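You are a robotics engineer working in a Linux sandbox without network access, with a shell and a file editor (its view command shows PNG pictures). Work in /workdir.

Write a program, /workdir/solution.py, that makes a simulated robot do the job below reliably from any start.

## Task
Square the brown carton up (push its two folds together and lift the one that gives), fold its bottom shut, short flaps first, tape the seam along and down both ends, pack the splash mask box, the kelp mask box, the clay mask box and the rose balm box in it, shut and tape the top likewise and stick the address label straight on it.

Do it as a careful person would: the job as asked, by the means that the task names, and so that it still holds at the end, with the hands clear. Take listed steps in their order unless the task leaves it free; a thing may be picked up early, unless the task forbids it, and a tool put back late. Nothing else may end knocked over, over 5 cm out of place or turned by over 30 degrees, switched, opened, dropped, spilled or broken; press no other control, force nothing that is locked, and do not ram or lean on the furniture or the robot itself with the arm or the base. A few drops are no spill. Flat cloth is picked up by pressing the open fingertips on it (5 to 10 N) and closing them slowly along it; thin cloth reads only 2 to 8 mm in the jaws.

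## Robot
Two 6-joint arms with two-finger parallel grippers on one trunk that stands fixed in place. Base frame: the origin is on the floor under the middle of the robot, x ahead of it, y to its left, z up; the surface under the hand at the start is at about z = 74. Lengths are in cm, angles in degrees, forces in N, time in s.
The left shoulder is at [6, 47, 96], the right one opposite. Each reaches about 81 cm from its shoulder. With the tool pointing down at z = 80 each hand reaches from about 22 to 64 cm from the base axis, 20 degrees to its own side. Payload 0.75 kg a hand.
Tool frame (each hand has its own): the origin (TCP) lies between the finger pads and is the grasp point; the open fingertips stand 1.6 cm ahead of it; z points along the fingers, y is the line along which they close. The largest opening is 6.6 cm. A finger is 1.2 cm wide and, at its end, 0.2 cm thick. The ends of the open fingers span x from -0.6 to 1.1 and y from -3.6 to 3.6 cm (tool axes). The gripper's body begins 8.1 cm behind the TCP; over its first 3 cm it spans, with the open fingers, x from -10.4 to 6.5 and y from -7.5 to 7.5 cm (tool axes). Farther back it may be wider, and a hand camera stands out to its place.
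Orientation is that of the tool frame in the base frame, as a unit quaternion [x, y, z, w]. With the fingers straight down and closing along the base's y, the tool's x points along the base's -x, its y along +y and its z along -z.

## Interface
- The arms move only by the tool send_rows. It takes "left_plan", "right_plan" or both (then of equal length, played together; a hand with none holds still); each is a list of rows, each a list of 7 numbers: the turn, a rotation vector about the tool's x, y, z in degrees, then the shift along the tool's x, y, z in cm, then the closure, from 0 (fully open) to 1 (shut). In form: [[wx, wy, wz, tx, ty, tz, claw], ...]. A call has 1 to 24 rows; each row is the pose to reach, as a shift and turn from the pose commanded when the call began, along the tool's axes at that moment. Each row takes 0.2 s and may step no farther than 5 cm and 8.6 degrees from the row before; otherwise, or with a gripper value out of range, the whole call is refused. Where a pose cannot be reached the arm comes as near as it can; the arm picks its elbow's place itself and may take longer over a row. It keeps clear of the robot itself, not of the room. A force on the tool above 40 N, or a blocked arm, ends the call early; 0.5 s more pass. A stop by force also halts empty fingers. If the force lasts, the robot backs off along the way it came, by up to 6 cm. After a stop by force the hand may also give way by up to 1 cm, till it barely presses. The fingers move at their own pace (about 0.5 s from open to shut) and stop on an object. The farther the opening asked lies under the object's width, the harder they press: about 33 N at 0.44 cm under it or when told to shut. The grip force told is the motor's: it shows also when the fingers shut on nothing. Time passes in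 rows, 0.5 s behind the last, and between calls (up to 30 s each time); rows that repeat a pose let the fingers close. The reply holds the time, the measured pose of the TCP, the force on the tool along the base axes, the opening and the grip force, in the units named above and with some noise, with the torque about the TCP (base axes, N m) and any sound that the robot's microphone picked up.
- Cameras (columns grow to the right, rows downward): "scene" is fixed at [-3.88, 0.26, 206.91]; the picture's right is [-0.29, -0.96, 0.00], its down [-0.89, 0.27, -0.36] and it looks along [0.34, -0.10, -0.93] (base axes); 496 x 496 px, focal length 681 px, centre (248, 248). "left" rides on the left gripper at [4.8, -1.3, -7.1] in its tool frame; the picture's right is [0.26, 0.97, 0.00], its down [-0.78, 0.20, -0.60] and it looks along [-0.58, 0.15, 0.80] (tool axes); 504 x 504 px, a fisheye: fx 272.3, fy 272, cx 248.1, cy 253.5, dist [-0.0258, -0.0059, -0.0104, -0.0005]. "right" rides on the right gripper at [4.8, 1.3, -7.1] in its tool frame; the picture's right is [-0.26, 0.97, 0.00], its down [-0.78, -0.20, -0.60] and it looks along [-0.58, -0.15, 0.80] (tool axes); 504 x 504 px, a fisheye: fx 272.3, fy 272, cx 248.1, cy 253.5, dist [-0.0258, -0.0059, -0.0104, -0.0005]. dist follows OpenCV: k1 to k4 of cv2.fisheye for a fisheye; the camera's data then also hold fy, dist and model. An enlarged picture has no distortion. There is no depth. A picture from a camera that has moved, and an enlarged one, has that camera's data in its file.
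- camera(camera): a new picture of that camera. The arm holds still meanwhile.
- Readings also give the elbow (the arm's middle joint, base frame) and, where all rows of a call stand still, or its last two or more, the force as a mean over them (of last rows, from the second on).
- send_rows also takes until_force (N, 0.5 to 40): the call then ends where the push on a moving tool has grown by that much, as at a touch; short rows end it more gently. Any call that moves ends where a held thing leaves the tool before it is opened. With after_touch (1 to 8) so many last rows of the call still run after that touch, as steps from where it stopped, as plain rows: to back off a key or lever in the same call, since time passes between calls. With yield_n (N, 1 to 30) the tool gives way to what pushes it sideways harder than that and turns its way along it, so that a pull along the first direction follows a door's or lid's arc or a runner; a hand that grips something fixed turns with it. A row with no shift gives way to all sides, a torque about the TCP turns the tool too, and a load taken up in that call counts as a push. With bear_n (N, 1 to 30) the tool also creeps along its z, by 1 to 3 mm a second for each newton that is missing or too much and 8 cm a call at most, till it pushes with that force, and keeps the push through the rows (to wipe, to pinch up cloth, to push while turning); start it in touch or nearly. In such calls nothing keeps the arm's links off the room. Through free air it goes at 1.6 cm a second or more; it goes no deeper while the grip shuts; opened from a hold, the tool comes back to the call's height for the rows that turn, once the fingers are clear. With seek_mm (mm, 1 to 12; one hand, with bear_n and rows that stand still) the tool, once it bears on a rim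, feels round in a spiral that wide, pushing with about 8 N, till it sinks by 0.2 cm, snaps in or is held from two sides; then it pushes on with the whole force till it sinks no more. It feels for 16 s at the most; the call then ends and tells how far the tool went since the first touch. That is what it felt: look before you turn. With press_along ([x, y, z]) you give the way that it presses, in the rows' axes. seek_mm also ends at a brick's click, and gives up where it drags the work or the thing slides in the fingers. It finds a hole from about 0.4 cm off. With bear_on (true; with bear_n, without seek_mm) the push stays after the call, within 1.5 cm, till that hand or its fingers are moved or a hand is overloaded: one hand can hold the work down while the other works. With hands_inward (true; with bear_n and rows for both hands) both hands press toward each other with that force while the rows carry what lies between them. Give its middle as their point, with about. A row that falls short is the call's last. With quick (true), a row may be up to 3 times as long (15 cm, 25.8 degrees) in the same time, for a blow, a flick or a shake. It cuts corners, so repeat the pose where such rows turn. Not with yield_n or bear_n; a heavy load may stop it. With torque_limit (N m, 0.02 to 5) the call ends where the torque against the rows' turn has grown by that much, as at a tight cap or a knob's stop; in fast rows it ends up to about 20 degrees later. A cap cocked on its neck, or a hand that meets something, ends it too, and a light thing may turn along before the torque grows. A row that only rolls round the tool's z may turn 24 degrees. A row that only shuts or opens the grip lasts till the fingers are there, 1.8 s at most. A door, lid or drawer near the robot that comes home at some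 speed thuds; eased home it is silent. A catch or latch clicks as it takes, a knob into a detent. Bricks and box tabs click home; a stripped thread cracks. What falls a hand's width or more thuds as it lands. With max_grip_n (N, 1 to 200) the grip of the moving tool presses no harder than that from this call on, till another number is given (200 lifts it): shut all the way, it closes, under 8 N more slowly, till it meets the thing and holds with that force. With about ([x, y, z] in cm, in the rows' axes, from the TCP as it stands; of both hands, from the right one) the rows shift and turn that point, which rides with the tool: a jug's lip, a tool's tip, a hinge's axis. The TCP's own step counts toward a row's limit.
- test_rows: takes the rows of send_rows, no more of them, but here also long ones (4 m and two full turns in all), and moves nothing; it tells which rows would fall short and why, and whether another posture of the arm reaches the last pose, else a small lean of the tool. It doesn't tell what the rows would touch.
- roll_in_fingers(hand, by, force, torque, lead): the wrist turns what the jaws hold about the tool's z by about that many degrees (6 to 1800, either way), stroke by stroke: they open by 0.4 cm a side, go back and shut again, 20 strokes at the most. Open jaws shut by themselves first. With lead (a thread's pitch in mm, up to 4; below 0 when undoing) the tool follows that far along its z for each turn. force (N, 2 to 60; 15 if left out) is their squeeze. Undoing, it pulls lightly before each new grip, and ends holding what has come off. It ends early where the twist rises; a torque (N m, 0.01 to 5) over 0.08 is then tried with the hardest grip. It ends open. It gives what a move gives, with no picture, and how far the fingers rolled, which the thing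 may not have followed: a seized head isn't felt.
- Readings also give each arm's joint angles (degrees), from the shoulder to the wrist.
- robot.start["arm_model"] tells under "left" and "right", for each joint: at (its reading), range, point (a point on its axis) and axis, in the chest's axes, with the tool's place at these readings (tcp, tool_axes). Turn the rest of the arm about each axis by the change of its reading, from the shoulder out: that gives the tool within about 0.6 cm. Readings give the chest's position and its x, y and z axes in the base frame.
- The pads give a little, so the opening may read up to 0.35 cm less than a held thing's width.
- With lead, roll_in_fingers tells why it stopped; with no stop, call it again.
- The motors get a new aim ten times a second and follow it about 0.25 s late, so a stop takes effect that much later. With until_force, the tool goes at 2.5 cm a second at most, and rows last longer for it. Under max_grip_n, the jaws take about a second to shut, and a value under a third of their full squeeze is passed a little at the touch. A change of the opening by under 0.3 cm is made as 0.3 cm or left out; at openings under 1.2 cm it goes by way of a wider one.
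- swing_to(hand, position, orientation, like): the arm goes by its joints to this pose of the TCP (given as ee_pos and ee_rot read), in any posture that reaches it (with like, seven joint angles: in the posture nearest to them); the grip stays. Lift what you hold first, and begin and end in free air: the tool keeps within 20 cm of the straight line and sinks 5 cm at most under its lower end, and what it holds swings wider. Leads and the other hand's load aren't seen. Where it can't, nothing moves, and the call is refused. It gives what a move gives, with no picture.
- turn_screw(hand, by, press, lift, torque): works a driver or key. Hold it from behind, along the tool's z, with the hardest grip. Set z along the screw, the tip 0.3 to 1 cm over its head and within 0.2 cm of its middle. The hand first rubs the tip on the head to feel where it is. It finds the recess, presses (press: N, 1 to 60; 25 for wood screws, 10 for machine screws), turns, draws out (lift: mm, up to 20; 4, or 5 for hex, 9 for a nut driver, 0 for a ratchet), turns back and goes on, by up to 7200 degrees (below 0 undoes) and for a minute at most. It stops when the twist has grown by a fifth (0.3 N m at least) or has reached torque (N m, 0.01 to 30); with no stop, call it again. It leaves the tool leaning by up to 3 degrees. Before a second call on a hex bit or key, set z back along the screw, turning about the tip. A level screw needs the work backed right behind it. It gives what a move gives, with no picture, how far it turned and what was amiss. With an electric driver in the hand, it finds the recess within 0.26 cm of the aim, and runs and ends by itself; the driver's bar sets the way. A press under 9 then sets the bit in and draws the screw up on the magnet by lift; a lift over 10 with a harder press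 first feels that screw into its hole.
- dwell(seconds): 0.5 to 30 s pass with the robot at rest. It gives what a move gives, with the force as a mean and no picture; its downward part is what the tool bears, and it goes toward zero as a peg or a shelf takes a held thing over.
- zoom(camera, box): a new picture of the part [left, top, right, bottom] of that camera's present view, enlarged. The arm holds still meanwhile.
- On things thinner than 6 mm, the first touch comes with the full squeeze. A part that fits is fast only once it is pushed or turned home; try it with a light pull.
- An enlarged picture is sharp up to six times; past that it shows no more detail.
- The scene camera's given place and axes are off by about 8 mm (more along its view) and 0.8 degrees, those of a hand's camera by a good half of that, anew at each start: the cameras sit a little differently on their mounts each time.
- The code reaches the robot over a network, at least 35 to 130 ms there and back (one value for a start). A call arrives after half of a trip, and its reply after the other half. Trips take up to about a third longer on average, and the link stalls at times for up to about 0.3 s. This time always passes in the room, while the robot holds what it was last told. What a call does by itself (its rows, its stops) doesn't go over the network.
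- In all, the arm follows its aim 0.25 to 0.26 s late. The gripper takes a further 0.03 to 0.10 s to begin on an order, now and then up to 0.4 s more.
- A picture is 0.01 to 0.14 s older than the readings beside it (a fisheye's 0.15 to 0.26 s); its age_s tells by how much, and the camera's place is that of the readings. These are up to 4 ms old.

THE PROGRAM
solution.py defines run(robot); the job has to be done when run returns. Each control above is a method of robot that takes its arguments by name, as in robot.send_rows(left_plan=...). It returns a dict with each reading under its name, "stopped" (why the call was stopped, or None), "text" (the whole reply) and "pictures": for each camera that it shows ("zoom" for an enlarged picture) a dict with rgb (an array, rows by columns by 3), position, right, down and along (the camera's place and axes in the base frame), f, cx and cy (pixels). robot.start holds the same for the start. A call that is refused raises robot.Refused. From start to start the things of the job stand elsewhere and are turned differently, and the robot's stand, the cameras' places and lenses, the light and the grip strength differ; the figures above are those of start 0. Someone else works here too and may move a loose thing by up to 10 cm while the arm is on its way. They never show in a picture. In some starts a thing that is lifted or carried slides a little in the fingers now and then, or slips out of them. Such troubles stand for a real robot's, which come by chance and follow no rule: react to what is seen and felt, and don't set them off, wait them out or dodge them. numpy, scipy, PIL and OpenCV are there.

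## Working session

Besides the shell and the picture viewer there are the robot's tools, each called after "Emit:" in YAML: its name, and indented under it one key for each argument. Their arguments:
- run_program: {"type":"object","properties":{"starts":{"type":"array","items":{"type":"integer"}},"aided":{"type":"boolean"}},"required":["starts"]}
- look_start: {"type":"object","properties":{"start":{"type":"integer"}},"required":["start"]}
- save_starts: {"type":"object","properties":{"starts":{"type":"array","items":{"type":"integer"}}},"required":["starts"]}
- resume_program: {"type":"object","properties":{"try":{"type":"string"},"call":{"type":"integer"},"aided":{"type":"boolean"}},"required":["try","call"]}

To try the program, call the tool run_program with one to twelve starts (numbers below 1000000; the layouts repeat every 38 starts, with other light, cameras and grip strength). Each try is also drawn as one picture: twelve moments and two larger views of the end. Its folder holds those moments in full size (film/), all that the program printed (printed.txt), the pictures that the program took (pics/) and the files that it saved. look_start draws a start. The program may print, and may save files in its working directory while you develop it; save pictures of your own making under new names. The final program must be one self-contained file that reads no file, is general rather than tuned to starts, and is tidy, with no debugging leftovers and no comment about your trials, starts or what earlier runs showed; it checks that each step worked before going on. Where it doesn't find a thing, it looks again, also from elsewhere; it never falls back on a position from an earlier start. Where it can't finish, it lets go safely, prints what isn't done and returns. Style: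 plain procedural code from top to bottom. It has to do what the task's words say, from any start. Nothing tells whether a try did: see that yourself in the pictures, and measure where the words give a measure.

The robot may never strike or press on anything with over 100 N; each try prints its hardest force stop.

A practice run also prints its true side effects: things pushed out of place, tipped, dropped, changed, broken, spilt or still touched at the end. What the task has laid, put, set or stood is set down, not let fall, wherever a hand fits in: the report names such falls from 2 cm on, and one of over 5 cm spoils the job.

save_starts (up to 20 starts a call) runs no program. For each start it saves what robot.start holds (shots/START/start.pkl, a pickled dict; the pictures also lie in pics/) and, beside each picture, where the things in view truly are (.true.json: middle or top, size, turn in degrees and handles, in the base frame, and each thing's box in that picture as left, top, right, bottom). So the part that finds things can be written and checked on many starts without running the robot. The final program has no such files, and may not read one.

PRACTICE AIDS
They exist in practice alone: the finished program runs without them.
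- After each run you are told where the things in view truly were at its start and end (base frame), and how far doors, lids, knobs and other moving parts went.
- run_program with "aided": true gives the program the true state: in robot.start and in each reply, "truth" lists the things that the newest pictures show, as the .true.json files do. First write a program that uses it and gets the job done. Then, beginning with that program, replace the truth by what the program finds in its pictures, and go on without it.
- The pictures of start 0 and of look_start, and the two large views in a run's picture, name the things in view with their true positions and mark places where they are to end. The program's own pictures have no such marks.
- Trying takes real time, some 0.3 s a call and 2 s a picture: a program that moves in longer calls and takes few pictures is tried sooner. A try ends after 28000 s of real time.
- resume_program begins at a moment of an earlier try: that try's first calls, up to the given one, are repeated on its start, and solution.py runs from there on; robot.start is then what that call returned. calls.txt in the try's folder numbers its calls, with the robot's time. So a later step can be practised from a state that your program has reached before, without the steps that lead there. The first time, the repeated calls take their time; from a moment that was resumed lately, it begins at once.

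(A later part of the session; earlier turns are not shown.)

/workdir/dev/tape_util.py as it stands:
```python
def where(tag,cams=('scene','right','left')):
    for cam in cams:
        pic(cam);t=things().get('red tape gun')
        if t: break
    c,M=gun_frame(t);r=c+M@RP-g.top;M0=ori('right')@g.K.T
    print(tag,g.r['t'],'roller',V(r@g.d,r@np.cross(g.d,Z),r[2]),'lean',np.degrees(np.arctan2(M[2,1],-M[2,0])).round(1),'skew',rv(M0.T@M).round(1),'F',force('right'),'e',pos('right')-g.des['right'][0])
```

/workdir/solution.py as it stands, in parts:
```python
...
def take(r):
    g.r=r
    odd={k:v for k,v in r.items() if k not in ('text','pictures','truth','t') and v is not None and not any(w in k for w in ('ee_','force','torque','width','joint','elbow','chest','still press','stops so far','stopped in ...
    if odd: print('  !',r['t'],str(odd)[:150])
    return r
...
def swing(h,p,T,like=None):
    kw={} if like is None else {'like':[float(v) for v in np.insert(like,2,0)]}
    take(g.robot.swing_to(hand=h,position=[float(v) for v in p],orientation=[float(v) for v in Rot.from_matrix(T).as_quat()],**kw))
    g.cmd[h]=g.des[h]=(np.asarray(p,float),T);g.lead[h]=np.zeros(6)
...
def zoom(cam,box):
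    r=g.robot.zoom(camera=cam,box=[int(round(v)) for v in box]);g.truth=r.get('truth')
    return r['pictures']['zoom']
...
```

View /workdir/view/a.png

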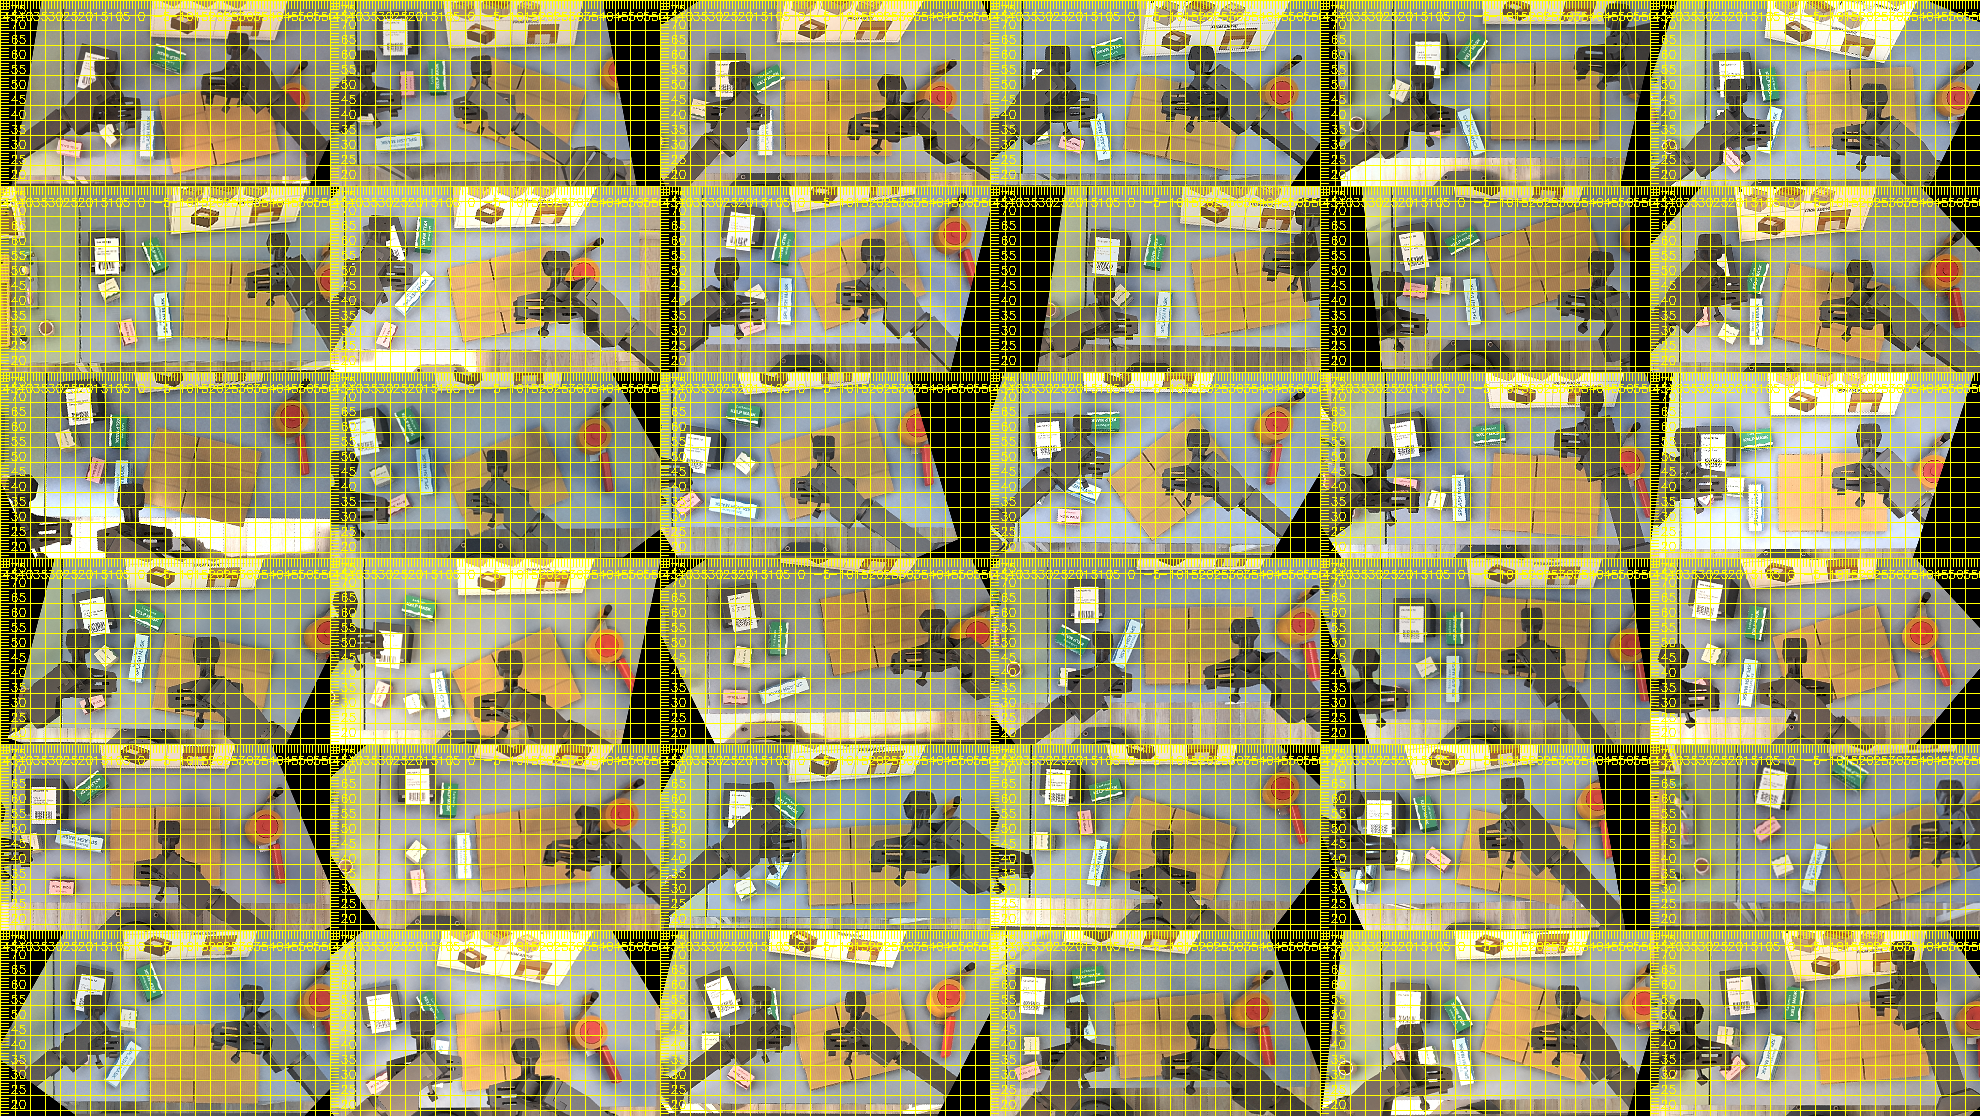

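```bash
mkdir -p /workdir/src; cd /workdir; cat > src/a_motion.py <<'E'
"""Sets a flat carton up, tapes its bottom, packs four boxes, tapes its top and labels it.

Lengths are in cm, angles in degrees, forces in N. All places are true places in the base frame:
the joints' zero errors and the cameras' mounts are measured first and allowed for from then on.
"""
from types import SimpleNamespace

import cv2
import numpy as np
from scipy.sparse import coo_matrix
from scipy.sparse.csgraph import connected_components
from scipy.linalg import block_diag
from scipy.spatial import ConvexHull
from scipy.spatial.transform import Rotation

X, Y, Z = np.eye(3)
TABLE = 74.0
SIDE = {'left': 1, 'right': -1}
HANDS = tuple(SIDE)
S = SimpleNamespace()  # what the program knows at the moment


class Failed(Exception):
    """A step that can't be finished."""


# ---------------------------------------------------------------- geometry

def vec(*values):
    return np.array(values, float)


def norm(v):
    return float(np.linalg.norm(v))


def unit(v):
    return v / np.linalg.norm(v, axis=-1, keepdims=True)


def sin(angle):
    return np.sin(np.radians(angle))


def cos(angle):
    return np.cos(np.radians(angle))


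def wrap(angle, period=360):
    return (angle + period / 2) % period - period / 2


def heading(yaw):
    return vec(cos(yaw), sin(yaw), 0)


def yaw_of(v):
    return float(np.degrees(np.arctan2(v[1], v[0])))


def turn(rotvec):
    return Rotation.from_rotvec(rotvec, degrees=True).as_matrix()


def rotvec(matrix):
    return Rotation.from_matrix(matrix).as_rotvec(degrees=True)


def about_y(angle):
    c, s = cos(angle), sin(angle)
    return np.array([[c, 0, s], [0, 1, 0], [-s, 0, c]])


def about_z(angle):
    c, s = cos(angle), sin(angle)
    return np.array([[c, -s, 0], [s, c, 0], [0, 0, 1]])


def tool(along, x):
    """The tool's axes with the fingers pointing `along` and the camera's side toward `x`."""
    z = unit(along)
    y = unit(np.cross(z, x))
    return np.column_stack([np.cross(y, z), y, z])


def jaws(along, y):
    """The tool's axes with the fingers pointing `along` and closing along `y`."""
    return tool(along, np.cross(y, along))


def by_tip(tip, axes):
    """The tool's pose that puts the middle of the fingertips at `tip`."""
    return tip - axes @ TIP, axes


# ---------------------------------------------------------------- the arms

TIP = vec(0.25, 0, 1.6)
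UPPER, FORE, WRIST = vec(5.95, 0, 30), 30.0, 20.0
REACH = norm(UPPER) + FORE
LIMITS = np.array([[-175, 175], [-104, 70], [2, 178], [-175, 175], [-105, 126], [-175, 175]])
FRICTION = vec(0.33, 0.68, 0.52, 0.25, 0.25, 0.35)  # how far each joint trails its aim
STIFFNESS = vec(1.4, 5.4, 4.5, 0.68, 1.6, 0.4)  # N m a degree


def shoulder(hand):
    return vec(6, 47 * SIDE[hand], 96)


def chain(hand, q):
    """The tool's pose, the joints' axes and a point on each axis."""
    s, base = -SIDE[hand], shoulder(hand)
    r1 = about_z(s * q[0])
    elbow = base + r1 @ about_y(q[1]) @ UPPER
    r3 = r1 @ about_y(q[1] + q[2])
    wrist = elbow + r3[:, 2] * FORE
    r4 = r3 @ about_z(s * q[3])
    axes = r4 @ about_y(q[4]) @ about_z(s * q[5])
    return ((wrist + axes[:, 2] * WRIST, axes),
            np.array([s * Z, r1[:, 1], r1[:, 1], s * r3[:, 2], r4[:, 1], s * axes[:, 2]]),
            np.array([base, base, elbow, wrist, wrist, wrist]))


def forward(hand, q):
    return chain(hand, q)[0]


def slack(hand, pose):
    """How much farther the arm could stretch at this pose."""
    return REACH - norm(pose[0] - WRIST * pose[1][:, 2] - shoulder(hand))


def inverse(hand, pose):
    """The joint angles for both postures of the wrist; an arm that falls short is stretched."""
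    s, upper = -SIDE[hand], norm(UPPER)
    w = pose[0] - WRIST * pose[1][:, 2] - shoulder(hand)
    d = min(norm(w), REACH - 0.01)
    crank = np.arctan2(UPPER[0], UPPER[2])
    q2 = np.arctan2(norm(w[:2]), w[2]) - np.arccos((upper ** 2 + d * d - FORE ** 2) / (2 * upper * d))
    q3 = np.arccos((d * d - upper ** 2 - FORE ** 2) / (2 * upper * FORE))
    m = (about_z(yaw_of(w)) @ about_y(np.degrees(q2 + q3))).T @ pose[1]
    return [np.degrees([s * np.arctan2(w[1], w[0]), q2 - crank, q3 + crank,
                        s * np.arctan2(f * m[1, 2], f * m[0, 2]), f * np.arccos(np.clip(m[2, 2], -1, 1)),
                        s * np.arctan2(f * m[2, 1], -f * m[2, 0])]) for f in (1, -1)]


def nearest(hand, pose, like):
    return min(inverse(hand, pose), key=lambda q: np.abs(q - like).sum())


def margin(q):
    return min((q - LIMITS[:, 0]).min(), (LIMITS[:, 1] - q).min())


def levers(hand, q):
    """How the fingertips shift (m) for a radian of each joint."""
    (place, axes), joint_axes, points = chain(hand, q)
    return np.cross(joint_axes, place + axes @ TIP - points) / 100


def read_joints(hand, reply):
    return np.delete(np.array(reply[hand + '_joint angles'], float), 2)


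def read_pose(hand, reply):
    return vec(*reply[hand + '_ee_pos']), Rotation.from_quat(reply[hand + '_ee_rot']).as_matrix()


def true_pose(hand, reply, zero):
    """Where the tool is, given the joints' zero errors."""
    q = read_joints(hand, reply)
    (p, axes), (p0, axes0), (p1, axes1) = read_pose(hand, reply), forward(hand, q), forward(hand, q + zero)
    return p + p1 - p0, axes1 @ axes0.T @ axes


def joints(hand):
    return read_joints(hand, S.reply) + S.zero[hand]


def pose_of(hand):
    return true_pose(hand, S.reply, S.zero[hand])


def tip_of(hand):
    place, axes = pose_of(hand)
    return place + axes @ TIP


def lag(hand):
    return S.aim[hand][0] - pose_of(hand)[0]


def width(hand):
    return S.reply[hand + '_width']


def take(reply):
    S.reply = reply
    S.heard += reply.get('heard') or ''


def begin(robot):
    S.robot, S.reply, S.heard = robot, robot.start, ''
    S.zero = {hand: np.zeros(6) for hand in HANDS}
    S.mount = {camera: np.zeros(6) for camera in HANDS + ('scene',)}
    S.claw = {hand: 0.0 for hand in HANDS}
    S.aim, S.order, S.lead, S.push = {}, {}, {}, {}
    for hand in HANDS:
        forget(hand)


def forget(hand):
    """Takes the hand's present pose for its aim."""
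    S.aim[hand], S.order[hand] = pose_of(hand), read_pose(hand, S.reply)
    S.lead[hand], S.push[hand] = np.zeros(6), np.zeros(3)


def order_for(hand, q, lead, push):
    """The pose to command so that the soft joints come to q while the fingertips give that push."""
    return forward(hand, q - S.zero[hand] + lead + levers(hand, q) @ push / STIFFNESS)


def between(a, b, n):
    swing = rotvec(b[1] @ a[1].T)
    return [(a[0] + (b[0] - a[0]) * k / n, turn(swing * k / n) @ a[1]) for k in range(1, n + 1)]


def count_steps(a, b, step, angle):
    return max(1, int(np.ceil(max(norm(b[0] - a[0]) / step, norm(rotvec(b[1] @ a[1].T)) / angle) - 1e-6)))


def send(paths, claws=None, pushes=None, **options):
    """Plays a list of poses for each hand together; pushes are eased in. False if it was stopped."""
    n = max(len(path) for path in paths.values())
    S.claw.update(claws or {})
    rows = {hand: [] for hand in paths}
    last = {hand: (nearest(hand, S.aim[hand], joints(hand)), S.order[hand]) for hand in paths}
    for k in range(n):
        now = {}
        for hand, path in paths.items():
            q = nearest(hand, path[min(k, len(path) - 1)], last[hand][0])
            S.lead[hand] = np.clip(S.lead[hand] + 3 * (q - last[hand][0]), -FRICTION, FRICTION)
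            if pushes and hand in pushes:
                S.push[hand] = S.push[hand] + (pushes[hand] - S.push[hand]) / (n - k)
            now[hand] = q, order_for(hand, q, S.lead[hand], S.push[hand])
        parts = max(count_steps(last[hand][1], now[hand][1], 4.9, 8.5) for hand in paths)
        for hand in paths:
            rows[hand] += between(last[hand][1], now[hand][1], parts)
        last = now
    for first in range(0, len(next(iter(rows.values()))), 24):
        plans = {}
        for hand in paths:
            (place, axes), part = S.order[hand], rows[hand][first:first + 24]
            plans[hand + '_plan'] = [[*rotvec(axes.T @ a).tolist(), *(axes.T @ (p - place)).tolist(),
                                      float(S.claw[hand])] for p, a in part]
            S.order[hand] = part[-1]
        take(S.robot.send_rows(**plans, **options))
        if S.reply['stopped']:
            for hand in HANDS:
                forget(hand)
            return False
    S.aim.update({hand: path[-1] for hand, path in paths.items()})
    return True


def move(goals, step=4.0, angle=7.0, hold=0, **options):
    """Moves the hands together on straight lines; each goal is a pose or a list of poses."""
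    goals = {hand: goal if isinstance(goal, list) else [goal] for hand, goal in goals.items()}
    paths = {hand: [S.aim[hand]] for hand in goals}
    for poses in zip(*goals.values()):
        n = max(count_steps(path[-1], pose, step, angle) for path, pose in zip(paths.values(), poses))
        for path, pose in zip(paths.values(), poses):
            path += between(path[-1], pose, n)
    return send({hand: path[1:] + path[-1:] * hold for hand, path in paths.items()}, **options)


def shifted(pose, by):
    return pose[0] + by, pose[1]


def shift(hand, by, **options):
    return move({hand: shifted(S.aim[hand], by)}, **options)


def grip(hand, claw):
    send({hand: [S.aim[hand]]}, {hand: claw})


def dwell(seconds):
    take(S.robot.dwell(seconds=seconds))


def settle(*hands, within=0.15, tries=3):
    """Takes up the lag of hands that stand in free air."""
    for _ in range(tries):
        off = [hand for hand in hands if norm(lag(hand)) > within
               or norm(rotvec(S.aim[hand][1] @ pose_of(hand)[1].T)) > 0.8]
        if not off:
            return
        for hand in off:
            q = nearest(hand, pose_of(hand), joints(hand))
            S.order[hand] = order_for(hand, q, S.lead[hand], S.push[hand])
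            rest = nearest(hand, S.aim[hand], q) - q
            S.lead[hand] = np.where(np.abs(rest) > 0.08, FRICTION * np.sign(rest), S.lead[hand])
        send({hand: [S.aim[hand]] for hand in off})


def go(goals, **options):
    """Moves through free air and ends on the spot."""
    if not move(goals, **options):
        raise Failed('a hand met something on its way')
    settle(*goals)


def needed_push(hand, most):
    """The push that would take up the hand's lag."""
    arm = levers(hand, joints(hand))
    give = 100 * arm.T @ np.diag(np.radians(1 / STIFFNESS)) @ arm
    push = S.push[hand] + 0.8 * np.linalg.solve(give + 0.08 * np.eye(3), lag(hand))
    return push * min(1, most / (norm(push) + 1e-9))


def work(goals, most, step=1.0, angle=5.0):
    """Follows lists of poses against a load, with the push that it takes but `most` at the most."""
    for poses in zip(*goals.values()):
        if not move(dict(zip(goals, poses)), step, angle, pushes={h: needed_push(h, most) for h in goals}):
            return False
    return True


def ease(*hands):
    """Takes the push off."""
    send({hand: [S.aim[hand]] * 2 for hand in hands}, pushes={hand: np.zeros(3) for hand in hands})


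def joint_path(hand, a, b):
    n = 1
    while True:
        path = [forward(hand, a + (b - a) * k / n) for k in range(n + 1)]
        if all(count_steps(p, q, 4.2, 7.5) == 1 for p, q in zip(path, path[1:])):
            return path[1:]
        n += 1 + n // 4


def swing(hand, q):
    """Goes through free air by the joints; the robot itself plans a way past a straight wrist."""
    now = nearest(hand, S.aim[hand], joints(hand))
    if now[4] * q[4] > 0 and min(abs(now[4]), abs(q[4])) > 12:
        if not send({hand: joint_path(hand, now, q)}):
            raise Failed('a hand met something on its way')
        return
    order = order_for(hand, q, 0, S.push[hand])
    take(S.robot.swing_to(hand=hand, position=order[0].tolist(),
                          orientation=Rotation.from_matrix(order[1]).as_quat().tolist(),
                          like=np.insert(q, 2, 0).tolist()))
    S.aim[hand], S.order[hand], S.lead[hand] = forward(hand, q), order, np.zeros(6)

E
cat > src/b_vision.py <<'E'

# ---------------------------------------------------------------- solids

def solid(points):
    """The convex hull of some points: its corners, its faces' planes and its edges."""
    points = np.array(points, float)
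    hull = ConvexHull(points)
    edges = [(*points[np.intersect1d(hull.simplices[i], hull.simplices[j])],
              hull.equations[i, :3], hull.equations[j, :3])
             for i, others in enumerate(hull.neighbors) for j in others
             if i < j and hull.equations[i, :3] @ hull.equations[j, :3] < 0.9999]
    return SimpleNamespace(corners=points, planes=np.unique(hull.equations.round(5), axis=0),
                           edges=np.array(edges))


def corners(xs, ys, zs):
    return [(x, y, z) for x in xs for y in ys for z in zs]


def block(xs, ys, zs):
    return solid(corners(xs, ys, zs))


def drum(x, y, radius, zs, sides=20):
    return solid([(x + radius * cos(a), y + radius * sin(a), z)
                  for a in np.arange(sides) * 360 / sides for z in zs])


def first_hit(parts, origin, rays):
    """How far each ray goes till it meets one of the parts, each a solid with its place and axes."""
    hit = np.full(len(rays), np.inf)
    for shape, place, axes in parts:
        height = shape.planes[:, :3] @ (axes.T @ (origin - place)) + shape.planes[:, 3]
        slope = rays @ (axes @ shape.planes[:, :3].T) + 1e-12
        t = -height / slope
        enter, leave = np.where(slope < 0, t, -np.inf).max(1), np.where(slope > 0, t, np.inf).min(1)
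        hit = np.where((enter < leave) & (enter > 0), np.minimum(hit, enter), hit)
    return hit


FINGER = {s: solid(corners((-0.8, 1.3), (-0.2 * s, 0.5 * s), (1.8,))
                   + corners((-2.9, 2.9), (-0.2 * s, 3.6 * s), (-4,))
                   + corners((-3.2, 3.2), (-0.2 * s, 4.4 * s), (-8,))) for s in (1, -1)}
PALM = [block((-3.5, 3.5), (-7.5, 7.5), (-11, -7.6)), block((-10.4, -3), (-2.6, 2.6), (-13.5, -8)),
        block((-3.5, 3.5), (-3.5, 3.5), (-23, -11)), block((3.5, 6.5), (-3, 3), (-9.5, -7))]
LINK = block((-4.5, 4.5), (-4.5, 4.5), (-3, 33))


def hand_parts(pose, opening):
    place, axes = pose
    return [(FINGER[s], place + axes[:, 1] * s * opening / 2, axes) for s in (1, -1)] \
        + [(shape, place, axes) for shape in PALM]


def arm_parts(camera, reply):
    """The arms as that camera sees them."""
    parts = []
    for hand in HANDS:
        pose, joint_axes, points = chain(hand, read_joints(hand, reply) + S.zero[hand])
        parts += hand_parts(pose, reply[hand + '_width'])[:-1 if hand == camera else None]
        parts += [(LINK, a, jaws(b - a, joint_axes[1])) for a, b in (points[1:3], points[2:4])]
    return parts


# ---------------------------------------------------------------- cameras

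def place_camera(view, zero, mount):
    """The camera's true place and axes, given the errors of the joints and of its mount."""
    if view.camera == 'scene':
        return view.told[0] + mount[:3], turn(mount[3:]) @ view.told[1]
    place, axes = read_pose(view.camera, view.reply)
    true_place, true_axes = true_pose(view.camera, view.reply, zero)
    return (true_place + true_axes @ (axes.T @ (view.told[0] - place) + mount[:3]),
            true_axes @ turn(mount[3:]) @ axes.T @ view.told[1])


def prepare(view):
    """Works out where the picture was taken from and where the arms hide the room."""
    view.origin, view.axes = place_camera(view, S.zero.get(view.camera), S.mount[view.camera])
    height, breadth = view.rgb.shape[:2]
    grid = np.stack(np.meshgrid(np.arange(2, breadth, 4), np.arange(2, height, 4)), -1)
    depth = first_hit(arm_parts(view.camera, view.reply), view.origin, rays_of(view, grid.reshape(-1, 2)))
    depth = np.minimum(depth, 1000).reshape(grid.shape[:2]).astype(np.float32)
    if view.dist is not None:
        depth[np.linalg.norm(grid - view.centre, axis=-1) > 272] = 0
    view.depth = cv2.erode(depth, np.ones((3, 3), np.uint8))
    view.tone = cv2.GaussianBlur(np.log(view.rgb.astype(np.float32) + 30), (0, 0), 0.7)
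    return view


def picture(camera, box=None):
    if box is None:
        data = S.robot.camera(camera=camera)['pictures'][camera]
    else:
        data = S.robot.zoom(camera=camera, box=[int(round(v)) for v in box])['pictures']['zoom']
    axes = Rotation.from_matrix(np.column_stack([data['right'], data['down'], data['along']])).as_matrix()
    return prepare(SimpleNamespace(
        camera=camera, rgb=np.array(data['rgb']), told=(vec(*data['position']), axes),
        reply={key: value for key, value in S.reply.items() if key.startswith(HANDS)},
        focal=vec(data['f'], data.get('fy') or data['f']), centre=vec(data['cx'], data['cy']),
        dist=data['dist'] if data.get('model') == 'fisheye' else None))


def overview(middle, radius):
    """An enlarged picture of that part of the room from the scene camera."""
    size = S.scene.rgb.shape[0]
    half = min(radius * S.scene.focal[0] / norm(middle - S.scene.origin), size / 2 - 1)
    spot = np.clip(project(S.scene, middle), half, size - half)
    return picture('scene', [*(spot - half), *(spot + half)])


def bulge(view, angle):
    return 1 + sum(k * angle ** (2 * i + 2) for i, k in enumerate(view.dist))


def project(view, points):
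    q = (points - view.origin) @ view.axes
    if view.dist is None:
        return view.centre + view.focal * q[..., :2] / np.maximum(q[..., 2:], 1e-3)
    radius = np.linalg.norm(q[..., :2], axis=-1, keepdims=True) + 1e-9
    angle = np.minimum(np.arctan2(radius, q[..., 2:]), 1.35)
    return view.centre + view.focal * q[..., :2] / radius * angle * bulge(view, angle)


def rays_of(view, pixels):
    q = (pixels - view.centre) / view.focal
    if view.dist is None:
        return unit(np.column_stack([q, np.ones(len(q))])) @ view.axes.T
    angle = radius = np.linalg.norm(q, axis=-1, keepdims=True) + 1e-9
    for _ in range(8):
        angle = np.minimum(radius / bulge(view, angle), 1.35)
    return np.hstack([q / radius * np.sin(angle), np.cos(angle)]) @ view.axes.T


def sample(image, pixels):
    pixels = (pixels - 0.5).astype(np.float32)
    return cv2.remap(image, pixels[..., 0], pixels[..., 1], cv2.INTER_LINEAR, borderMode=cv2.BORDER_REPLICATE)


def in_sight(view, points, pixels):
    inside = ((pixels > 3) & (pixels < vec(*view.rgb.shape[1::-1]) - 3)).all(-1)
    cell = np.clip(pixels // 4, 0, vec(*view.depth.shape[::-1]) - 1).astype(int)
    return inside & (view.depth[cell[..., 1], cell[..., 0]] > np.linalg.norm(points - view.origin, axis=-1))


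def looking(hand, eye, target, up=Z):
    """The tool's pose that puts the hand's camera at `eye`, facing `target`."""
    s = SIDE[hand]
    axes = tool(target - eye, -up) @ tool(vec(-0.58, 0.15 * s, 0.8), vec(-0.78, 0.2 * s, -0.6)).T
    return eye - axes @ vec(4.8, -1.3 * s, -7.1), axes


# ---------------------------------------------------------------- calibration

AWAY = vec(5, -20, 110, 0, 85, 5)
SURVEY = [(47, -24, 138, -47, 45, -13), (76, 40, 51, -28, 94, 30), (70, 26, 56, -11, 69, 107),
          (62, 52, 34, -53, 93, -35), (68, 39, 51, -62, 72, -134), (30, 10, 80, 0, 75, -40),
          (4, 32, 68, 49, 110, -24), (7, 35, 50, 54, 106, 28), (6, 16, 91, 73, 72, 56),
          (-3, -15, 144, 79, 65, -26), (13, -31, 144, 56, 53, -12), (8, -12, 100, 0, 100, 8)]


def features(view):
    mask = cv2.resize((view.depth > 900).astype(np.uint8), view.rgb.shape[1::-1])
    finder = cv2.SIFT_create(1500, contrastThreshold=0.015, enable_precise_upscale=True)
    spots, looks = finder.detectAndCompute(cv2.cvtColor(view.rgb, cv2.COLOR_RGB2GRAY), mask)
    if len(spots) < 2:
        return np.zeros((2, 2)), np.zeros((2, 128), np.float32)
    return np.array([spot.pt for spot in spots]) + 0.5, np.sqrt(looks / looks.sum(1, keepdims=True))


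def link_features(views, found, tolerance, ratio):
    """Chains like features whose rays meet: the view, the landmark and the ray of each sighting."""
    rays = [rays_of(view, spots) for view, (spots, _) in zip(views, found)]
    first = np.cumsum([0] + [len(r) for r in rays])
    links = []
    for a in range(len(views)):
        for b in range(a):
            likeness = found[a][1] @ found[b][1].T
            i, j = np.arange(len(likeness)), likeness.argmax(1)
            best, mutual = likeness[i, j], likeness.argmax(0)[j] == i
            likeness[i, j] = -1
            keep = mutual & (1 - best < ratio ** 2 * (1 - likeness.max(1)))
            i, j = i[keep], j[keep]
            u, v, base = rays[a][i], rays[b][j], views[b].origin - views[a].origin
            uv = (u * v).sum(1)
            s = (u @ base - uv * (v @ base)) / np.maximum(1 - uv ** 2, 1e-6)
            t = s * uv - v @ base
            gap = np.linalg.norm(u * s[:, None] - v * t[:, None] - base, axis=1)
            keep = (s > 5) & (t > 5) & (gap < np.radians(tolerance) * (s + t))
            if keep.sum() >= 4:
                links.append([i[keep] + first[a], j[keep] + first[b]])
    if not links:
        raise Failed('the cameras show too little to measure the arms by')
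    links = np.hstack(links)
    mark = connected_components(coo_matrix((np.ones(links.shape[1]), links), (first[-1],) * 2), False)[1]
    owner = np.repeat(np.arange(len(views)), np.diff(first))
    count, distinct = np.bincount(mark), np.bincount(np.unique(mark * 100 + owner) // 100)
    keep = (count[mark] >= 3) & (distinct[mark] >= 0.8 * count[mark])
    owner = owner[keep]
    own_rays = np.einsum('ni,nij->nj', np.vstack(rays)[keep], np.array([v.axes for v in views])[owner])
    return owner, np.unique(mark[keep], return_inverse=True)[1], own_rays


def totals(index, values, shape):
    out = np.zeros(shape + values.shape[1:])
    np.add.at(out, index, values)
    return out


def split_errors(x):
    return {'left': x[:6], 'right': x[6:12]}, {'left': x[12:18], 'right': x[18:24], 'scene': x[24:]}


def adjust(views, owner, mark, own_rays, x, tolerances):
    """Bundle adjustment of the landmarks, the joints' zero errors and the cameras' mounts."""
    spread = np.r_[[0.8, 0.6, 0.5, 2, 2, 2] * 2, ([0.4] * 3 + [0.25] * 3) * 2, [0.7] * 6]

    def cameras(errors):
        zero, mount = split_errors(errors)
        poses = [place_camera(view, zero.get(view.camera), mount[view.camera]) for view in views]
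        return np.array([pose[0] for pose in poses]), np.array([pose[1] for pose in poses])

    origins, axes = cameras(x)
    effect = np.column_stack([
        np.hstack([o - origins, rotvec(a @ axes.swapaxes(1, 2))]).ravel() / 0.01
        for o, a in map(cameras, x + 0.01 * np.eye(len(x)))])
    n, m, points = mark.max() + 1, len(views), None
    for tolerance in np.radians(tolerances):
        origins, axes = cameras(x)
        start, ray = origins[owner], np.einsum('nij,nj->ni', axes[owner], own_rays)
        if points is None:
            across = np.eye(3) - ray[:, :, None] * ray[:, None]
            points = np.linalg.solve(totals(mark, across, (n,)) + 1e-7 * np.eye(3),
                                     totals(mark, across @ start[..., None], (n,)))[..., 0]
        distance = np.linalg.norm(points[mark] - start, axis=1)[:, None]
        toward = (points[mark] - start) / distance
        miss = (toward - ray)[..., None]
        weight = 1 / (tolerance ** 2 + (miss ** 2).sum(1, keepdims=True))
        by_point = (np.eye(3) - toward[:, :, None] * toward[:, None]) / distance[..., None]
        by_view = np.concatenate([-by_point, np.radians(np.cross(np.eye(3), ray[:, None]))], 2)
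        point_t, view_t = by_point.swapaxes(1, 2) * weight, by_view.swapaxes(1, 2) * weight
        own = totals(mark, point_t @ by_point, (n,))
        own = np.linalg.inv(own + 1e-4 * np.eye(3) * (1 + np.trace(own, axis1=1, axis2=2))[:, None, None])
        pull = totals(mark, point_t @ miss, (n,))
        shared = totals((owner, mark), view_t @ by_point, (m, n))
        passed, shared = (a.swapaxes(1, 2).reshape(6 * m, -1) for a in (shared @ own, shared))
        normal = block_diag(*totals(owner, view_t @ by_view, (m,))) - passed @ shared.T
        slope = totals(owner, view_t @ miss, (m,)).ravel() - passed @ pull.ravel()
        change = -np.linalg.solve(effect.T @ normal @ effect + np.diag(spread ** -2),
                                  effect.T @ slope + x / spread ** 2)
        x = x + change
        points = points - (own @ (pull + (shared.T @ effect @ change).reshape(n, 3, 1)))[..., 0]
    return x, points, np.linalg.norm(miss[..., 0], axis=1) < np.radians(0.25)


def solve_errors(views):
    found = [features(view) for view in views]
    x = np.zeros(30)
    for links, tolerances in (((6, 0.75), np.geomspace(3, 0.12, 12)), ((0.3, 0.88), np.geomspace(0.3, 0.1, 8))):
        owner, mark, own_rays = link_features(views, found, *links)
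        x, points, fits = adjust(views, owner, mark, own_rays, x, tolerances)
        S.zero, S.mount = split_errors(x)
        for view in views:
            prepare(view)
    S.landmarks = points[np.bincount(mark, fits) >= 4]
    return np.bincount(owner, fits, len(views))


def calibrate():
    """Looks at the table from many postures and works out the errors of the arms and cameras."""
    for hand in HANDS:
        swing(hand, AWAY)
    S.scene = picture('scene')
    views = [S.scene, overview(vec(55, 0, TABLE), 28)]
    for nudge in (0, 5):
        for hand in HANDS:
            for q in SURVEY:
                swing(hand, vec(*q) + nudge * vec(0, -1, 0, 1, 0, 1))
                dwell(0.5)
                views.append(picture(hand))
            swing(hand, AWAY)
        good = solve_errors(views) >= 25
        for hand in HANDS:
            forget(hand)
        seen = [view.camera for view, ok in zip(views, good) if ok]
        if 'scene' in seen and min(seen.count(hand) for hand in HANDS) >= 7:
            return views
    raise Failed('the cameras show too little to measure the arms by')

E
cat > dev/dev.py <<'E'

# ======== dev only
import pickle,time
np.set_printoptions(precision=2,suppress=True,linewidth=170)
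def save(name='state'):
    pickle.dump({k:v for k,v in S.__dict__.items() if k not in ('robot','reply')},open(name+'.pkl','wb'));print('SAVED',name,S.reply['t'])
def load(robot,path):
    S.__dict__.update(pickle.load(open('/workdir/runs/'+path,'rb')));S.robot=robot;S.reply=robot.start
    if 'left_ee_pos' not in S.reply: dwell(.5)
def slim(v):
    return SimpleNamespace(**{k:x for k,x in v.__dict__.items() if k not in ('tone','depth')})
def truth(cams=('scene',)):
    t={}
    for c in cams: t.update({k['name']:k for k in S.robot.camera(camera=c).get('truth') or []})
    return t
def status(h,tag=''):
    print(f"{tag} t{S.reply['t']} {h[0]} tip{tip_of(h)} lag{lag(h)} r{rotvec(pose_of(h)[1]@S.aim[h][1].T).round(1)} push{S.push[h].round(1)} F{vec(*S.reply[h+'_contact_force'])} w{width(h)} q{joints(h).round(0)}",(S.reply['stopped'] or '')[:30])
_take=take
def take(r):
    _take(r)
    odd={k:v for k,v in r.items() if k not in ('text','pictures','truth','t') and v is not None and not any(w in k for w in ('ee_','force','torque','width','joint','elbow','chest','still press','stops so far','stopped in'))}
    if odd and odd!={'heard':'rip'}: print('  !',r['t'],str(odd)[:170])
E
cat > dev/mk.sh <<'E'
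#!/bin/bash
# usage: mk.sh < experiment
cd /workdir; cat src/*.py dev/dev.py > dev/core.py; cat dev/core.py - > solution.py; python3 -m py_compile solution.py
E
dev/mk.sh <<'E'
def run(robot):
    begin(robot);t0=time.time();seen={}
    cam=robot.camera
    def camera(**kw):
        r=cam(**kw);seen.update({k['name']:k for k in r.get('truth') or []});return r
    class R:
        def __getattr__(s,n): return camera if n=='camera' else getattr(robot,n)
    S.robot=R()
    views=calibrate();print(len(views),'%.0fs'%(time.time()-t0))
    pickle.dump(([slim(v) for v in views],seen),open('views.pkl','wb'));S.robot=robot;save()
E
cd dev; python3 - <<'E'
from core import *
Q=[AWAY]+[vec(*q) for q in SURVEY]+[AWAY]
for a,b in zip(Q,Q[1:]):
    P=np.array([forward('left',a+(b-a)*t)[0] for t in np.linspace(0,1,11)]);p=forward('left',b)
    print(b,p[0],(p[1]@vec(-.58,.15,.8)),P[:,2].min().round(),P[:,0].max().round(),np.abs(nearest('left',p,b)-b).max().round(3))
E
```

```text
[ 47. -24. 138. -47.  45. -13.] [33.78 32.38 99.06] [ 0.68 -0.56 -0.48] 99.0 35.0 0.0
[ 76.  40.  51. -28.  94.  30.] [27.7  -1.32 97.04] [ 0.82 -0.17 -0.54] 97.0 37.0 0.0
[ 70.  26.  56. -11.  69. 107.] [ 29.14  -6.15 107.38] [ 0.66  0.14 -0.74] 97.0 29.0 0.0
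[ 62.  52.  34. -53.  93. -35.] [46.86  4.14 99.81] [ 0.74 -0.25 -0.63] 100.0 47.0 0.0
[  68.   39.   51.  -62.   72. -134.] [ 43.93  -2.05 106.64] [ 0.46  0.22 -0.86] 100.0 47.0 0.0
[ 30.  10.  80.   0.  75. -40.] [ 46.05  23.88 105.19] [ 0.5  -0.59 -0.63] 104.0 49.0 0.0
[  4.  32.  68.  49. 110. -24.] [ 46.52  29.95 102.12] [ 0.13 -0.8  -0.59] 101.0 47.0 0.0
[  7.  35.  50.  54. 106.  28.] [ 51.21  25.78 108.04] [ 0.22 -0.51 -0.83] 102.0 51.0 0.0
[ 6. 16. 91. 73. 72. 56.] [ 50.8  24.  107.3] [ 0.15 -0.52 -0.84] 107.0 51.0 0.0
[ -3. -15. 144.  79.  65. -26.] [32.59 30.58 99.63] [ 0.72 -0.45 -0.53] 100.0 51.0 0.0
[ 13. -31. 144.  56.  53. -12.] [ 27.24  28.51 100.13] [ 0.74 -0.39 -0.54] 100.0 33.0 0.0
[  8. -12. 100.   0. 100.   8.] [ 32.52  43.27 107.82] [ 0.46  0.17 -0.87] 100.0 33.0 0.0
[  5. -20. 110.   0.  85.   5.] [ 32.97  44.64 106.3 ] [ 0.65  0.14 -0.75] 106.0 33.0 0.0
```

```bash
cd /workdir; sed -i 's/^AWAY = vec(5, -20, 110, 0, 85, 5)/AWAY = vec(-20, -20, 105, 0, 85, 0)/' src/b_vision.py solution.py; cat src/*.py dev/dev.py > dev/core.py
```

```text
(no output)
```

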